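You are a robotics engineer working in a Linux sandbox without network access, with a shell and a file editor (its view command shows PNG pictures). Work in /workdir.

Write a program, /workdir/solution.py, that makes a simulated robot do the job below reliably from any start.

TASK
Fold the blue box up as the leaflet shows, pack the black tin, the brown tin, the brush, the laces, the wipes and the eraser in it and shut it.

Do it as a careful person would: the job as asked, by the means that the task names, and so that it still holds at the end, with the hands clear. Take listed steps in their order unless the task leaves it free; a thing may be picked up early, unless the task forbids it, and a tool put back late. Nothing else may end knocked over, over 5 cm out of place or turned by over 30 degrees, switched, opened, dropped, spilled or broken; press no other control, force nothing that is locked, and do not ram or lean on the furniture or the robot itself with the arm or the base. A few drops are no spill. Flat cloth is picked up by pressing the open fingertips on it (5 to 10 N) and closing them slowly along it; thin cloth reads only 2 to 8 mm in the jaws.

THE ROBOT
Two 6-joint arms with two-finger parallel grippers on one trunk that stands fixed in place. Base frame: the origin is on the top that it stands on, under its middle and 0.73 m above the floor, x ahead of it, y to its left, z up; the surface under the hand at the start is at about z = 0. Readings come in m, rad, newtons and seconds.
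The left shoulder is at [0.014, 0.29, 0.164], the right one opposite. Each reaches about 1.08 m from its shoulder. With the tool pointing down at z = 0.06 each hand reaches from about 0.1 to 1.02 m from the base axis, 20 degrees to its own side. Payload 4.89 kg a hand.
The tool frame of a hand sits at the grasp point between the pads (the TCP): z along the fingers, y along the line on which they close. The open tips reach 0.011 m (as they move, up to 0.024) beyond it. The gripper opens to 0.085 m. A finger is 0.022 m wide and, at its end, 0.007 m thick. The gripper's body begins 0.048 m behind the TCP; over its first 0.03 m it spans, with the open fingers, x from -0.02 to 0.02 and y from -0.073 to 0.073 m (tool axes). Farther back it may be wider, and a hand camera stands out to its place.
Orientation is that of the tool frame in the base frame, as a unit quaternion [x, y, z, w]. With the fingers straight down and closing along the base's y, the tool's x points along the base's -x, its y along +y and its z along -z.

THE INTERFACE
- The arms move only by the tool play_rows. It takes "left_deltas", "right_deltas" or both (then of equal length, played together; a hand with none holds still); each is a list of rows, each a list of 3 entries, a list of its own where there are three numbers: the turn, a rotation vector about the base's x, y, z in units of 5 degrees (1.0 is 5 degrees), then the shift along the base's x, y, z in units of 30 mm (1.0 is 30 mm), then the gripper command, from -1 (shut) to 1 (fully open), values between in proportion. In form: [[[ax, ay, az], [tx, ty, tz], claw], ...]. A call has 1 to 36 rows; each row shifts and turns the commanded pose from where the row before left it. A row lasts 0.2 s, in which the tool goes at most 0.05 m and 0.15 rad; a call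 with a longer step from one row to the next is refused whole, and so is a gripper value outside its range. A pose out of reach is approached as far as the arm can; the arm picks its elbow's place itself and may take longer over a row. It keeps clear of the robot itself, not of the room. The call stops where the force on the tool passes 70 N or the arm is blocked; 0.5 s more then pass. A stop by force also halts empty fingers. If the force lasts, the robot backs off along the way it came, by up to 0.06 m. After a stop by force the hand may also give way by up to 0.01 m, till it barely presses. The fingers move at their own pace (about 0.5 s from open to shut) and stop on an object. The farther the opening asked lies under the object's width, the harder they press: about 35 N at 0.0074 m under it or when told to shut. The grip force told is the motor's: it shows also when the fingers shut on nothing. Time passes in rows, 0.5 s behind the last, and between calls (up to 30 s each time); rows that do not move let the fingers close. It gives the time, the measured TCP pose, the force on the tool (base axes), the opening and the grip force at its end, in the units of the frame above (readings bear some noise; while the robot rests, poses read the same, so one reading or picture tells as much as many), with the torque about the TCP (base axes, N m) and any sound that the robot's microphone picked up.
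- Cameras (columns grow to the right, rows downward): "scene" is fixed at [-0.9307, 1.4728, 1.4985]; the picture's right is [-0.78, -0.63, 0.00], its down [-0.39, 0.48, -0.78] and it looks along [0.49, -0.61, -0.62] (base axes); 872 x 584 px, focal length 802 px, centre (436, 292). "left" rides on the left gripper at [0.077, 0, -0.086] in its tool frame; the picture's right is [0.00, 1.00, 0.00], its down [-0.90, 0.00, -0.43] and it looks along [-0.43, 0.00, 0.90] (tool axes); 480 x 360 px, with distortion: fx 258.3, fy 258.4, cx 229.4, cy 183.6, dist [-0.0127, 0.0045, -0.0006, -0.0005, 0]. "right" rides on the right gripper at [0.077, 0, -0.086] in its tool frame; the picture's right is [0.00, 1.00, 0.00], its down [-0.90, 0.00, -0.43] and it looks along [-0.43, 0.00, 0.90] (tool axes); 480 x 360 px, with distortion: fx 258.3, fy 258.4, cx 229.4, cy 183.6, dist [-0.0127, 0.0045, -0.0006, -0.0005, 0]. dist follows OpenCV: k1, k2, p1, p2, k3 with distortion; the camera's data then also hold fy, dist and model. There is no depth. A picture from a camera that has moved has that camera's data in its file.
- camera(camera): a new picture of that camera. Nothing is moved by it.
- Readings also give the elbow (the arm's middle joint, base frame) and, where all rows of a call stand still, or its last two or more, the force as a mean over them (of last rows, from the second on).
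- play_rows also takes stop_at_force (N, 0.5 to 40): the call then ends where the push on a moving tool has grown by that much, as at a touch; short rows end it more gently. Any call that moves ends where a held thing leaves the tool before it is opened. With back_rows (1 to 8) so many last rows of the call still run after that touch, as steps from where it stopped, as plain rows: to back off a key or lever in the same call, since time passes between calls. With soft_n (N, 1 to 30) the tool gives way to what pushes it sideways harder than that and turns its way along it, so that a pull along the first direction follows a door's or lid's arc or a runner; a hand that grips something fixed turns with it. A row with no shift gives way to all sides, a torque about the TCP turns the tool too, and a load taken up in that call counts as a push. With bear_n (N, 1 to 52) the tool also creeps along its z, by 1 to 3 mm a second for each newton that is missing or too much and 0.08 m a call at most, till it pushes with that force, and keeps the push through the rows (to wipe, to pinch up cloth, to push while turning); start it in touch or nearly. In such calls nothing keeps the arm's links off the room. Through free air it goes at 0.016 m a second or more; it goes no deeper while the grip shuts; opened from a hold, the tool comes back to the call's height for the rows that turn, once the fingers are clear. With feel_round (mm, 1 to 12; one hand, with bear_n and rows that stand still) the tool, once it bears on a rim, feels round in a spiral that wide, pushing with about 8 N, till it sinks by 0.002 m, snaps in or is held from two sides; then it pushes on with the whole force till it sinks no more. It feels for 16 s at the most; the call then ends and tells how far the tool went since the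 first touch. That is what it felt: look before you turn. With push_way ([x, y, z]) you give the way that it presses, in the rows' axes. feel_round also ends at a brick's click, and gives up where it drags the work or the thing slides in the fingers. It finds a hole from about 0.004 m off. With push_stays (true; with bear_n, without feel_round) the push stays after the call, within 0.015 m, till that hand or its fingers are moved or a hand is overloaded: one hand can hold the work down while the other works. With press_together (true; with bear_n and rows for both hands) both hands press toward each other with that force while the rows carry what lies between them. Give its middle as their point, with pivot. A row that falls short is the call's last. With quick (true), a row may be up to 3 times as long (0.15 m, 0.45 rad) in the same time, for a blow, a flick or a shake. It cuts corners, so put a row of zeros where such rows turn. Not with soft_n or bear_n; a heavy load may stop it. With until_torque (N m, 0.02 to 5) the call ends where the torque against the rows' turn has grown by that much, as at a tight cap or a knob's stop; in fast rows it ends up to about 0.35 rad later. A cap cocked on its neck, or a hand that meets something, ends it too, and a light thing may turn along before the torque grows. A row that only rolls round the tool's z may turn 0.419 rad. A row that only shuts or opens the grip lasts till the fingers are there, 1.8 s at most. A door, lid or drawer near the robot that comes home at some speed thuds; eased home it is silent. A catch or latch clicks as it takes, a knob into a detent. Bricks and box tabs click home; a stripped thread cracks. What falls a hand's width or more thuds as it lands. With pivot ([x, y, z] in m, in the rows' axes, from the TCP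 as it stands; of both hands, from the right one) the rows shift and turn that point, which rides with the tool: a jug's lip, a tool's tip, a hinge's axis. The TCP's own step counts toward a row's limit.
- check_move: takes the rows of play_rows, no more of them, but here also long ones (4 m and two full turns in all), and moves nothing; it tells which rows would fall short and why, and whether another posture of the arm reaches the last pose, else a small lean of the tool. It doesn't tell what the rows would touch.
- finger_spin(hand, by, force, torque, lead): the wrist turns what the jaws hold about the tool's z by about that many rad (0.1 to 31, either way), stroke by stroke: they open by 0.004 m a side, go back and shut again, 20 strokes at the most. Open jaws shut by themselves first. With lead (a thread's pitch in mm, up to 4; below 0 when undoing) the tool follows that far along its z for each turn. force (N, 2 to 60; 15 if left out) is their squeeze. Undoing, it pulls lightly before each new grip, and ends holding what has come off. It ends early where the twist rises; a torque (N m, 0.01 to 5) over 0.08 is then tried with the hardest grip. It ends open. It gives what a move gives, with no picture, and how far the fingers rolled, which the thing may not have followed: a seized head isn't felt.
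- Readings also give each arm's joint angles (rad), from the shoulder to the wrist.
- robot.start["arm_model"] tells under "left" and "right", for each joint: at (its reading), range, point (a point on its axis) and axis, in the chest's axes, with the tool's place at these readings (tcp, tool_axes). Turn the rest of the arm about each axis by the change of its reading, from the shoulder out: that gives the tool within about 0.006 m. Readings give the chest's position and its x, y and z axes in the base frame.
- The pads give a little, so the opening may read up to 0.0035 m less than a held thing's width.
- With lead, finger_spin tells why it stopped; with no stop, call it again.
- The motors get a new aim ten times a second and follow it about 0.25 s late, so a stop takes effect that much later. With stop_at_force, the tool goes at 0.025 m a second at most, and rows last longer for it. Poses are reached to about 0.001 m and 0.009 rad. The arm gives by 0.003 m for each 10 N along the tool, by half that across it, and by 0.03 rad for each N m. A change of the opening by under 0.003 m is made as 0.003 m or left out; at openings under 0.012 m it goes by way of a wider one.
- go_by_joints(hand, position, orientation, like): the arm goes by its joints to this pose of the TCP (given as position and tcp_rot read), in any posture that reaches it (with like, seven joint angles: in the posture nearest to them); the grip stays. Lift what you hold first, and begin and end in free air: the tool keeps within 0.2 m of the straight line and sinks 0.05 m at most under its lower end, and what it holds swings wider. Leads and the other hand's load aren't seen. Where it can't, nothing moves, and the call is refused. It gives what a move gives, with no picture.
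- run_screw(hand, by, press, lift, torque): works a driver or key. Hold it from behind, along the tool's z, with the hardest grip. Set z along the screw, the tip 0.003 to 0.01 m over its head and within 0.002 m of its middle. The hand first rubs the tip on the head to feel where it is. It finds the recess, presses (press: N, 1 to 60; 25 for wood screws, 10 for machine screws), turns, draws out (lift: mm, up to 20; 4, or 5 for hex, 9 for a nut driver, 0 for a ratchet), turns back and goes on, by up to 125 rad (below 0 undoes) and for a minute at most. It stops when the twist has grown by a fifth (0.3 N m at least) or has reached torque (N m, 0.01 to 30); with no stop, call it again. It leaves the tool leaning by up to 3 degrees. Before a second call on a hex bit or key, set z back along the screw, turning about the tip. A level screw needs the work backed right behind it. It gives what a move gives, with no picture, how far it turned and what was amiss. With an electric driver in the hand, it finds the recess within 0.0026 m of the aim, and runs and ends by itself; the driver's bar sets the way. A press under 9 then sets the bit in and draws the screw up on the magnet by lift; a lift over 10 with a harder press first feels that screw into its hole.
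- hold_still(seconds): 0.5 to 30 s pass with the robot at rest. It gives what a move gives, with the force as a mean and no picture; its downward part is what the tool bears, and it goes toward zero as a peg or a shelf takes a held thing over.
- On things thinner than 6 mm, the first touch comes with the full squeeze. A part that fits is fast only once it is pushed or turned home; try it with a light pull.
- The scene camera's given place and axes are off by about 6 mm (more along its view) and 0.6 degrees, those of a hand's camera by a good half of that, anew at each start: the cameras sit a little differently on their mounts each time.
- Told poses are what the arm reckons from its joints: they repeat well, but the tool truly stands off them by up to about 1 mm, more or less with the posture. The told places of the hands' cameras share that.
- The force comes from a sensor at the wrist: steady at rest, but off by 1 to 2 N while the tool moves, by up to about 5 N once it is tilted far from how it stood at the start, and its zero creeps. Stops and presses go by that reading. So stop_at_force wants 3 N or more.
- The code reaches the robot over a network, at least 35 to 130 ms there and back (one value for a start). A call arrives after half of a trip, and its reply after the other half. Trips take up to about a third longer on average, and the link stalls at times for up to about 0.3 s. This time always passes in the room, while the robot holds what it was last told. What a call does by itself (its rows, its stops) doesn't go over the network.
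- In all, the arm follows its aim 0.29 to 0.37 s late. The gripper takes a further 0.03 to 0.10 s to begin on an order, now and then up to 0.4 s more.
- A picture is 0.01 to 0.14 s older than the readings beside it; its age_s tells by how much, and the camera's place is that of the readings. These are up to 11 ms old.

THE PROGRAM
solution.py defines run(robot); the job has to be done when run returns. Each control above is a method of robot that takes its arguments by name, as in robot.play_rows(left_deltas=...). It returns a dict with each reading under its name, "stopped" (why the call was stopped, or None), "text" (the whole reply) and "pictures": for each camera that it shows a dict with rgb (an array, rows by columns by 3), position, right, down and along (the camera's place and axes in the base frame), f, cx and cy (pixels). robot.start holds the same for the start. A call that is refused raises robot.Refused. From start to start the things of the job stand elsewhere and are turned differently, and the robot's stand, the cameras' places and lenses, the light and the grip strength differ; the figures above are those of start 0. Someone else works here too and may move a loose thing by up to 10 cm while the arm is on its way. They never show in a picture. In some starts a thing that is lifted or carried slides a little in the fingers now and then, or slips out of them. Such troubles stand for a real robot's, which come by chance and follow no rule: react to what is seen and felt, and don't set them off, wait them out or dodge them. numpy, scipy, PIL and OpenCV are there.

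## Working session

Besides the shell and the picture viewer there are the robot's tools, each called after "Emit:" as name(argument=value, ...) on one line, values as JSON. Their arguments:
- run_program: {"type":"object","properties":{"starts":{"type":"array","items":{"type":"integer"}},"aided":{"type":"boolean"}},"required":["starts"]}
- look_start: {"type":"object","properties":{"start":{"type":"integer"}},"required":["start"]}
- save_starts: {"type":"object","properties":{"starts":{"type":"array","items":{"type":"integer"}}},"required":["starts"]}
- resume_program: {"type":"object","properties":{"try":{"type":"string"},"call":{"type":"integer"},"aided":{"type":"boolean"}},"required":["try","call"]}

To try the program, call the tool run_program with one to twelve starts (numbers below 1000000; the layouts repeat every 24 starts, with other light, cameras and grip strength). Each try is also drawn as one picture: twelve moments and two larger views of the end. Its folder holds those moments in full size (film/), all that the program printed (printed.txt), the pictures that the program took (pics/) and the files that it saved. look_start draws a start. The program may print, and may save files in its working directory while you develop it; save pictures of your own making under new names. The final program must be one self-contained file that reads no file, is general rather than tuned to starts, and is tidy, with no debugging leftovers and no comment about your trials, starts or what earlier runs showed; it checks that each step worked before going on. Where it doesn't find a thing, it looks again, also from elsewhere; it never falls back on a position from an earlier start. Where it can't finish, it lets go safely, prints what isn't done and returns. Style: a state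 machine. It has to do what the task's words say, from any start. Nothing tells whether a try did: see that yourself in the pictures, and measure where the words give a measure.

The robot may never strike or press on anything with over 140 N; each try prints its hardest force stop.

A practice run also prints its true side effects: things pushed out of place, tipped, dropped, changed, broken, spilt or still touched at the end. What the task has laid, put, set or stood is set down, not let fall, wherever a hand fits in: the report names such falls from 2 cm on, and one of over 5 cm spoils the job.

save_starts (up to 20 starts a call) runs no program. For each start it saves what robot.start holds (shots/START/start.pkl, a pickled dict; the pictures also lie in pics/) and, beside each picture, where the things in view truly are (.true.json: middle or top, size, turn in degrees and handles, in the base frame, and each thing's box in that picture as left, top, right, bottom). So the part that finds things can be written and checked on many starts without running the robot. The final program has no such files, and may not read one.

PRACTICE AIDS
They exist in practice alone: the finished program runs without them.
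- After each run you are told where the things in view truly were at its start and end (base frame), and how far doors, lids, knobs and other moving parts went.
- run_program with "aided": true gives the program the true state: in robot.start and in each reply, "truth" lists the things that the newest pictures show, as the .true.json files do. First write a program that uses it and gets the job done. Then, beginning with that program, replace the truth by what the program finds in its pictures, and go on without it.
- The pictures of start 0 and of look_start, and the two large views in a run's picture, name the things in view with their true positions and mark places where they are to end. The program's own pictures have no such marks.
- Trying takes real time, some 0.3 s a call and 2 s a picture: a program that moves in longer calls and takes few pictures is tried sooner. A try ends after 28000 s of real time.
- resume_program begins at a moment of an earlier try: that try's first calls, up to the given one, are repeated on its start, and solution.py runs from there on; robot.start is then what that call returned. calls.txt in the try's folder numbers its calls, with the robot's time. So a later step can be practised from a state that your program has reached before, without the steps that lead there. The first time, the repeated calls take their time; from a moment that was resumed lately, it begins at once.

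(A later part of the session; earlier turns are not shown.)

```bash
cd /workdir && ls -la . src dev | head -120
```

```text
.:
total 60
drwxr-xr-x  9 agent agent  4096 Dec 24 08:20 .
drwxr-xr-x 22 root  root   4096 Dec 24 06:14 ..
drwxr-xr-x  2 agent agent  4096 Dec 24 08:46 __pycache__
drwxr-xr-x  2 agent agent  4096 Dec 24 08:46 dev
drwxr-xr-x  2 agent agent  4096 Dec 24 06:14 pics
drwxr-xr-x 42 agent agent  4096 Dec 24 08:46 runs
drwxr-xr-x 26 agent agent  4096 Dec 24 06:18 shots
-rw-r--r--  1 agent agent 15025 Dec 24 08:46 solution.py
drwxr-xr-x  2 agent agent  4096 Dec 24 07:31 src
drwxr-xr-x  3 agent agent  4096 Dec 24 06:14 start0

dev:
total 196
drwxr-xr-x 2 agent agent 4096 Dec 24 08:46 .
drwxr-xr-x 9 agent agent 4096 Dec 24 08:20 ..
-rw-r--r-- 1 agent agent 1587 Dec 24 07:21 dbg.py
-rw-r--r-- 1 agent agent  794 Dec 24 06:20 e1.py
-rw-r--r-- 1 agent agent 1344 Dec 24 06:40 e10.py
-rw-r--r-- 1 agent agent 1532 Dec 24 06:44 e11.py
-rw-r--r-- 1 agent agent 1324 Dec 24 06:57 e12.py
-rw-r--r-- 1 agent agent 1810 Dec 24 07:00 e13.py
-rw-r--r-- 1 agent agent 1946 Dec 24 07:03 e14.py
-rw-r--r-- 1 agent agent 1266 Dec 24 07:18 e15.py
-rw-r--r-- 1 agent agent 1940 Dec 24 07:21 e16.py
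-rw-r--r-- 1 agent agent 3128 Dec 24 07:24 e17.py
-rw-r--r-- 1 agent agent  202 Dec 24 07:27 e18.py
-rw-r--r-- 1 agent agent  574 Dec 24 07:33 e19.py
-rw-r--r-- 1 agent agent  989 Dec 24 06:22 e2.py
-rw-r--r-- 1 agent agent 1067 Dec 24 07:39 e20.py
-rw-r--r-- 1 agent agent 1079 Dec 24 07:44 e21.py
-rw-r--r-- 1 agent agent  833 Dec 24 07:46 e22.py
-rw-r--r-- 1 agent agent  610 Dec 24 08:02 e23.py
-rw-r--r-- 1 agent agent  204 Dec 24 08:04 e24.py
-rw-r--r-- 1 agent agent 1150 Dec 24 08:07 e25.py
-rw-r--r-- 1 agent agent 1043 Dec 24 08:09 e26.py
-rw-r--r-- 1 agent agent 1170 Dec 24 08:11 e27.py
-rw-r--r-- 1 agent agent 1262 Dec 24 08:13 e28.py
-rw-r--r-- 1 agent agent  726 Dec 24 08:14 e29.py
-rw-r--r-- 1 agent agent  953 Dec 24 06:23 e3.py
-rw-r--r-- 1 agent agent 1707 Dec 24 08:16 e30.py
-rw-r--r-- 1 agent agent 1231 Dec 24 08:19 e31.py
-rw-r--r-- 1 agent agent  640 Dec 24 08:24 e32.py
-rw-r--r-- 1 agent agent 2058 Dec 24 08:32 e33.py
-rw-r--r-- 1 agent agent 2275 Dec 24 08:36 e34.py
-rw-r--r-- 1 agent agent  663 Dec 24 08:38 e35.py
-rw-r--r-- 1 agent agent 1167 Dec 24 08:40 e36.py
-rw-r--r-- 1 agent agent 1244 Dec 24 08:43 e37.py
-rw-r--r-- 1 agent agent  927 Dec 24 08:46 e38.py
-rw-r--r-- 1 agent agent  965 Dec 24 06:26 e4.py
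-rw-r--r-- 1 agent agent 1103 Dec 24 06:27 e5.py
-rw-r--r-- 1 agent agent 1339 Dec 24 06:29 e6.py
-rw-r--r-- 1 agent agent 1318 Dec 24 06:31 e7.py
-rw-r--r-- 1 agent agent 1893 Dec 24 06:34 e8.py
-rw-r--r-- 1 agent agent  788 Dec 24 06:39 e9.py
-rw-r--r-- 1 agent agent 5180 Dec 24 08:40 f1.py
-rw-r--r-- 1 agent agent 2048 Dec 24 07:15 layouts.py
-rw-r--r-- 1 agent agent 3526 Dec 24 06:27 lib.py
-rw-r--r-- 1 agent agent 1851 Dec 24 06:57 lib2.py
-rw-r--r-- 1 agent agent  903 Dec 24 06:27 mont.py
-rw-r--r-- 1 agent agent 1157 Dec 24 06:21 ortho.py
-rw-r--r-- 1 agent agent 2459 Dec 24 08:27 pack.py

src:
total 20
drwxr-xr-x 2 agent agent 4096 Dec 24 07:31 .
drwxr-xr-x 9 agent agent 4096 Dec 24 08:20 ..
-rw-r--r-- 1 agent agent 7331 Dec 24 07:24 a_rig.py
-rw-r--r-- 1 agent agent 1198 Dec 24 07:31 b_arm.py
```

```bash
cd /workdir && cat src/a_rig.py && cat dev/dbg.py && cat dev/f1.py && cat dev/e38.py
```

```text
import math
import re
from dataclasses import dataclass, replace

import cv2
import numpy as np
from scipy.spatial.transform import Rotation

UP = np.array([0.0, 0.0, 1.0])
DOWN = np.diag([-1.0, 1.0, -1.0])
OPEN = 0.085
FINGER_HALF = 0.011


class Trouble(Exception):
    """A step did not work out."""


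def turn(degrees):
    """Rotation about the vertical."""
    return Rotation.from_euler("z", degrees, degrees=True).as_matrix()


def heading(degrees):
    """Level unit vector."""
    return np.array([math.cos(math.radians(degrees)), math.sin(math.radians(degrees)), 0.0])


def wrap(degrees, period=360.0):
    return (degrees + period / 2) % period - period / 2


def tip_length(width):
    """How far the fingertips reach beyond the TCP at an opening."""
    return float(np.interp(width, [0, 0.02, 0.03, 0.04, 0.05, 0.06, 0.07, 0.078, 0.085],
                           [0.0239, 0.0241, 0.0236, 0.0226, 0.0211, 0.019, 0.0163, 0.0137, 0.011]))


@dataclass(frozen=True)
class Pose:
    """A hand's pose, given by a point at its fingertips.

    yaw turns the hand about the vertical (0: camera toward -x), lean tips its body toward a level
    direction (a vector as long as the angle, in degrees), and offset tells where the point lies
    from the middle of the fingertips, along the tool's x and y.
    """
    point: tuple
    yaw: float = 0.0
    lean: tuple = (0.0, 0.0, 0.0)
    width: float = 0.0
    offset: tuple = (0.0, 0.0)

    @property
    def axes(self):
        tilt = Rotation.from_rotvec(np.cross(UP, self.lean), degrees=True).as_matrix()
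        return tilt @ turn(self.yaw) @ DOWN

    @property
    def lever(self):
        return np.array([*self.offset, tip_length(self.width)])

    @property
    def tcp(self):
        return np.array(self.point) - self.axes @ self.lever

    def but(self, **changes):
        return replace(self, **changes)

    def at_height(self, z):
        return self.but(point=(self.point[0], self.point[1], z))

    def shifted(self, by):
        return self.but(point=np.array(self.point) + by)

    def like(self, other):
        """The same tool pose, told by the opening and the point of another."""
        return self.but(point=self.tcp + self.axes @ other.lever, width=other.width, offset=other.offset)

    def toward(self, other, part):
        def mix(a, b):
            return np.array(a, float) * (1 - part) + np.array(b, float) * part
        return other.but(point=mix(self.point, other.point), yaw=float(mix(self.yaw, other.yaw)),
                         lean=mix(self.lean, other.lean))


class Rig:
    """The two arms, in a frame mirrored so that hand A is on the +y side, where the box's lid lies."""

    def __init__(self, robot, mirrored=False):
        self.robot = robot
        self.reply = robot.start
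        self.set_sides(mirrored)

    def set_sides(self, mirrored):
        self.mirror = np.diag([1.0, -1.0 if mirrored else 1.0, 1.0])
        self.side = dict(zip("AB", ("right", "left") if mirrored else ("left", "right")))
        self.aim = {}
        for hand in "AB":
            self.aim[hand] = Pose((0, 0, 0), width=min(OPEN, self.opening(hand)))
            self.sync(hand)

    def read(self, hand, name):
        return np.array(self.reply[f"{self.side[hand]}_{name}"], float)

    def opening(self, hand):
        return float(self.read(hand, "grip_width"))

    def force(self, hand):
        return self.mirror @ self.read(hand, "contact_force")

    def measured(self, hand):
        """Where a hand is, told like the pose that it was last sent to."""
        axes = self.mirror @ Rotation.from_quat(self.read(hand, "tcp_rot")).as_matrix() @ self.mirror
        back = -axes[:, 2]
        level = math.hypot(back[0], back[1])
        lean = np.array([back[0], back[1], 0.0]) * math.degrees(math.atan2(level, back[2])) / max(level, 1e-9)
        flat = Pose((0, 0, 0), 0.0, lean).axes.T @ axes
        joints = self.read(hand, "joint angles")
        rough = math.degrees(joints[0] - joints[6]) * (1 if hand == "B" else -1)
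        yaw = rough + wrap(-math.degrees(math.atan2(flat[1, 0], flat[0, 0])) - rough)
        aim = self.aim[hand]
        point = self.mirror @ self.read(hand, "position") + axes @ aim.lever
        return aim.but(point=point, yaw=yaw, lean=lean)

    def sync(self, *hands):
        """Let the next move start from where the hands are."""
        for hand in hands:
            self.aim[hand] = self.measured(hand)

    def steps(self, ways, step, swing):
        """Cut the hands' ways (lists of poses, played together) into steps of one row each."""
        now = {hand: self.aim[hand] for hand in ways}
        steps = []
        for leg in range(max(len(way) for way in ways.values())):
            goals = {hand: way[min(leg, len(way) - 1)] for hand, way in ways.items()}
            now = {hand: now[hand].like(goals[hand]) for hand in ways}
            count = 1
            for hand, goal in goals.items():
                angle = abs(goal.yaw - now[hand].yaw) + np.linalg.norm(np.subtract(goal.lean, now[hand].lean))
                shift = np.linalg.norm(np.subtract(goal.point, now[hand].point))
                count = max(count, math.ceil(angle / swing), math.ceil(shift / step))
            steps += [{hand: now[hand].toward(goals[hand], (i + 1) / count) for hand in ways} for i in range(count)]
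            now = goals
        return steps

    def rows(self, steps):
        rows = {}
        for hand in steps[0]:
            poses = [self.aim[hand]] + [step[hand] for step in steps]
            rows[f"{self.side[hand]}_deltas"] = [
                [(Rotation.from_matrix(self.mirror @ b.axes @ a.axes.T @ self.mirror).as_rotvec(True) / 5).tolist(),
                 (self.mirror @ (b.tcp - a.tcp) / 0.03).tolist(), min(1.0, 2 * b.width / OPEN - 1)]
                for a, b in zip(poses, poses[1:])]
        return rows

    def go(self, step=0.04, swing=8.0, rest=0, carrying=False, **ways):
        """Move the hands through poses; step (m) and swing (degrees) are the most for one row."""
        ways = {hand: [way] if isinstance(way, Pose) else list(way) for hand, way in ways.items()}
        steps = self.steps(ways, step, swing)
        steps += steps[-1:] * rest
        while steps:
            part, steps = steps[:36], steps[36:]
            self.reply = self.robot.play_rows(**self.rows(part))
            self.aim.update(part[-1])
            stopped = self.reply["stopped"]
            if stopped:
                self.sync("A", "B")
                row = re.search(r"row (\d+)", stopped)
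                if carrying or not row or "left the tool" not in stopped:
                    raise Trouble(stopped)
                steps = part[int(row.group(1)) - 1:] + steps
                steps = self.steps({hand: [pose] for hand, pose in steps[0].items()}, step, swing) + steps[1:]

    def wait(self, seconds):
        self.reply = self.robot.hold_still(seconds=seconds)


@dataclass(frozen=True)
class Place:
    """A frame on the table."""
    x: float
    y: float
    yaw: float

    def at(self, x, y, z=0.0):
        return np.array([self.x, self.y, 0.0]) + turn(self.yaw) @ (x, y, z)

    def local(self, point):
        return turn(-self.yaw) @ (np.array(point) - (self.x, self.y, 0.0))

    def way(self, degrees):
        return heading(self.yaw + degrees)

# ---------------------------------------------------------------- dev helpers
import pickle
np.set_printoptions(precision=4,suppress=True,linewidth=200)
SHORT={'front wall':'FW','back wall':'BW','wall top':'WT','inner wall':'IW','lid':'LID','lid flap':'FLAP','left lid wing':'LW','right lid wing':'RW'}
def things(rig,reply=None):
    t=(reply or rig.reply).get('truth') or []
    rig.T=getattr(rig,'T',{})
    for x in t: rig.T[x['name']]=x
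    return {x['name']:x for x in t}
def snap(rig,*cams,save=None):
    T={}
    for c in cams or ('scene',):
        c=rig.side.get(c,c); r=rig.robot.camera(camera=c); T.update(things(rig,r))
        if save: pickle.dump((dict(r['pictures'][c]),r.get('truth')),open(save+'_'+c+'.pkl','wb'))
    return T
def angs(T):
    b=T.get('blue box')
    return ('box %s %s %s '%(b['centre'],b['yaw'],b['tilt']) if b else '')+' '.join('%s:%g'%(SHORT.get(n[9:],''.join(k[0] for k in n[9:].split()).upper()),t['now']) for n,t in sorted(T.items()) if 'now' in t and n.startswith('blue') and abs(t['now'])>0.5)
def see(rig,*cams): print('   ',angs(snap(rig,*cams)))
def truebox(rig):
    b=rig.T['blue box']; m=rig.mirror[1,1]
    return Place(b['centre'][0],b['centre'][1]*m,wrap(b['yaw'] if m>0 else 180-b['yaw']))
def show(rig,box,tag,hands='AB'):
    snd=[l for l in rig.reply['text'].split('\n') if 'sound' in l or 'click' in l or 'hear' in l or 'short' in l]
    print(tag,*['%s %s F%s w%.4f'%(h,np.round(box.local(rig.measured(h).point)*1000,1),np.round(turn(-box.yaw)@rig.force(h),1),rig.opening(h)) for h in hands],snd or '','|',angs(things(rig)))
arc=lambda r,a:(r*math.cos(math.radians(a)),r*math.sin(math.radians(a)))
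def flap(box,hinge,out,yaw):
    o=box.way(out); H=box.at(*hinge,0)
    return lambda u,h,lean=-3:Pose(H+o*u+UP*h,box.yaw+yaw,o*lean,0,(-FINGER_HALF,0))
def hold(rig,h,hp):
    rig.go(**{h:[hp.at_height(0.12),hp.at_height(0.015)]}); rig.sync(h)
    rig.go(**{h:hp.at_height(-0.005)},step=0.006)
def free(rig,h,z=0.12): rig.go(**{h:rig.aim[h].at_height(z)})
def lift(rig,box,push,pp,L,over=0.006,top=40):
    P=lambda p,**k:rig.go(**{push:p},**k)
    P([pp(L+0.008,0.12),pp(L+0.006,0.008)]); rig.sync(push)
    P(pp(L+0.006,-0.001),step=0.005,rest=2); show(rig,box,'down')
    P([pp(L-0.002,-0.0015),pp(L-over,-0.002)],step=0.004); show(rig,box,'press')
    r=L-over
    P([pp(arc(r,a)[0],arc(r,a)[1]-0.002*(1-a/top)) for a in range(5,top+1,5)],step=0.01); show(rig,box,'lift')
    rig.wait(2)
    P([pp(L+0.006,arc(L,top)[1]),pp(L+0.006,0.005)],step=0.01); show(rig,box,'rest',push)
def crease(rig,box,push,pp,L,top):
    P=lambda p,**k:rig.go(**{push:p},**k)
    P([pp(arc(L,a)[0]+0.0015,max(0.005,arc(L,a)[1]-0.014),0) for a in range(20,81,10)],step=0.01)
    way=[pp(arc(L-0.014,a)[0]+arc(0.0015,a)[1],arc(L-0.014,a)[1]-arc(0.0015,a)[0]+0.0015,0) for a in np.linspace(90,top,6)]
    P(way,step=0.01); show(rig,box,'top'); rig.wait(8)
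    P(way[::-1]+[pp(0.025,L-0.01,0),pp(0.025,0.12,0)],step=0.02); show(rig,box,'done','')
def side(rig,box,sx,push,h):
    pp=flap(box,(sx*0.1065,0),0 if sx>0 else 180,{'A':-180,'B':180}[push] if sx>0 else 0)
    hold(rig,h,Pose(box.at(-sx*0.05,0,0),box.yaw+({'A':-180,'B':180}[h] if sx<0 else 0),box.way(0)*-sx*10,0.06))
    lift(rig,box,push,pp,0.0535); crease(rig,box,push,pp,0.0535,138); free(rig,h)
def pinch(rig,box,h,sx,y,lean=14):
    sy=1 if h=='A' else -1
    p=Pose(box.at(sx*(0.1065+0.03*0.14),y,0.03),box.yaw-90*sy,box.way(0)*8*sx+box.way(90)*lean*sy,0.04)
    rig.go(**{h:[p.at_height(0.12),p.shifted(-p.axes[:,2]*0.04)]}); rig.sync(h)
    rig.go(**{h:p.shifted(p.axes[:,2]*-0.0015)},step=0.015)
    rig.go(**{h:rig.aim[h].like(p.but(width=0))},rest=2); show(rig,box,'pinch',h)
    return p
def unpinch(rig,h,p):
    rig.go(**{h:rig.aim[h].like(p)},rest=1)
    q=rig.aim[h].shifted(-p.axes[:,2]*0.04)
    rig.go(**{h:[q,q.at_height(0.12)]})
def ear(rig,box,sx,sy,top=152):
    h='A' if sy>0 else 'B'; o='B' if sy>0 else 'A'
    def at(a,gap=0.0,r=0.036):
        c,s=arc(1,a); d=np.array([-sx*s,sy*c]); n=np.array([sx*c,sy*s])
        q=np.array([sx*0.111,sy*0.0835])+r*d+n*(0.0015+gap+0.013*abs(c)+0.011*abs(s))
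        return Pose(box.at(*q,0.028),box.yaw-90*sy,box.way(90)*(-12*max(0,a-60)/90 if h=='B' else 0))
    P=lambda p,**k:rig.go(**{h:p},**k)
    rig.go(**{h:at(0,0.012).at_height(0.12),o:Pose(box.at(sx*0.11,-sy*0.06,0.12),box.yaw+90*sy,width=0.04)})
    p=pinch(rig,box,o,sx,-sy*0.055,0 if o=='A' else 12)
    P([at(0,0.012)]); rig.sync(h)
    P([at(a) for a in range(0,31,15)],step=0.012,rest=2); show(rig,box,'ear30',h)
    P([at(a) for a in range(45,91,15)],step=0.012,rest=2); show(rig,box,'ear90',h)
    P([at(a) for a in np.linspace(100,top,5)],step=0.012); rig.wait(8); show(rig,box,'ear top')
    P([at(a) for a in np.linspace(top,75,5)]+[at(75).at_height(0.12)],step=0.02)
    unpinch(rig,o,p); see(rig)
def drag(rig,box,goal,h,sx,y):
    p=pinch(rig,box,h,sx,y,0)
    q=rig.aim[h]; d=goal.yaw-box.yaw
    rig.go(**{h:q.but(point=goal.at(*box.local(q.point)),yaw=q.yaw+d,lean=turn(d)@q.lean)},step=0.015,swing=3)
    unpinch(rig,h,p); snap(rig); print('dragged',truebox(rig),goal)
def roll(rig,box,X=0.0):
    P=lambda p,**k:rig.go(B=p,**k)
    # point = inner pad's face at the tip
    q=lambda y,z,w=0.05:Pose(box.at(X,y,z),box.yaw,(0,0,0),w,(0,w/2))
    P([q(-0.165,0.15),q(-0.165,0.085)]); rig.sync('B')
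    P(q(-0.10,0.088),step=0.01,rest=1); show(rig,box,'up','B')
    for y,z in((-0.075,0.088),(-0.055,0.075),(-0.047,0.062),(-0.046,0.05),(-0.046,0.04),(-0.046,0.03)):
        P(q(y,z),step=0.006,rest=1); show(rig,box,(y,z),'B')
    for w in (0.04,0.03,0.022,0.016,0.01):
        P(Pose(box.at(X,-0.0895 if w>0.01 else -0.088,0.024),box.yaw,(0,0,0),w,(0,-w/2)),step=0.004,rest=2); show(rig,box,w,'B')
    see(rig,'scene','B','A')
def crease2(rig,box,push,pp,L,top):
    P=lambda p,**k:rig.go(**{push:p},**k)
    P([pp(arc(L,a)[0]+0.0015,max(0.005,arc(L,a)[1]-0.014),0) for a in range(20,81,10)],step=0.01)
    way=[pp(arc(L-0.012,a)[0]+arc(0.0015,a)[1],arc(L-0.012,a)[1]-arc(0.0015,a)[0]+0.0015,0) for a in np.linspace(90,top,7)]
    P(way,step=0.01); show(rig,box,'top'); rig.wait(8)
    P(way[::-1]+[pp(0.025,L-0.01,0),pp(0.025,0.12,0)],step=0.02); show(rig,box,'done','')
def lift2(rig,box,push,pp,L,over=0.006,top=40):
    P=lambda p,**k:rig.go(**{push:p},**k)
    P([pp(L+0.006,0.1),pp(L+0.006,0.008)]); rig.sync(push)
    P(pp(L+0.006,-0.002),step=0.005,rest=1); z=rig.measured(push).point[2]; show(rig,box,'down')
    P([pp(L+0.006,z+0.0002),pp(L-over,z+0.0002)],step=0.003); show(rig,box,'press')
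    r=L-over
    P([pp(arc(r,a)[0],arc(r,a)[1]+z-0.001) for a in range(5,top+1,5)],step=0.01); show(rig,box,'lift')
    rig.wait(2)
    P([pp(L+0.006,arc(L,top)[1]),pp(L+0.006,0.005)],step=0.01); show(rig,box,'rest',push)
def run(robot):
    rig=Rig(robot,True); snap(rig); box=truebox(rig)
    def S(tag): rig.T={}; snap(rig,'scene','B'); show(rig,box,tag); print('     ',angs(rig.T))
    rig.aim['B']=rig.aim['B'].but(width=0)
    def f(y,z,l=0,x=-0.03): return Pose(box.at(x,y,z),box.yaw-90,box.way(90)*l,0,(-FINGER_HALF,0))
    rig.go(A=[f(0.24,0.22),f(0.315,0.16),f(0.315,0.045)])
    for lo,hi in ((15,41),(45,71),(75,91)):
        rig.go(A=[f(0.0865+arc(0.2165,a)[0]+0.002,arc(0.2165,a)[1]-0.014) for a in range(lo,hi,5)],step=0.02)
    S(90)
    h=lambda a,s=0.148:f(0.0865-arc(s,a)[1]+0.002*arc(1,a)[0],0.0545+arc(s,a)[0]+0.002*arc(1,a)[1],min(15,a))
    rig.go(A=[h(a) for a in range(5,31,5)],step=0.02); S('lid30')
    rig.go(B=rig.aim['B'].like(rig.aim['B'].but(width=0.03)),rest=2); rig.go(B=[rig.aim['B'].at_height(0.07),Pose(box.at(0.09,-0.12,0.075),90,(15,-10,0))])
    rig.go(A=[h(a) for a in range(35,71,5)],step=0.02); S('lid70')
```

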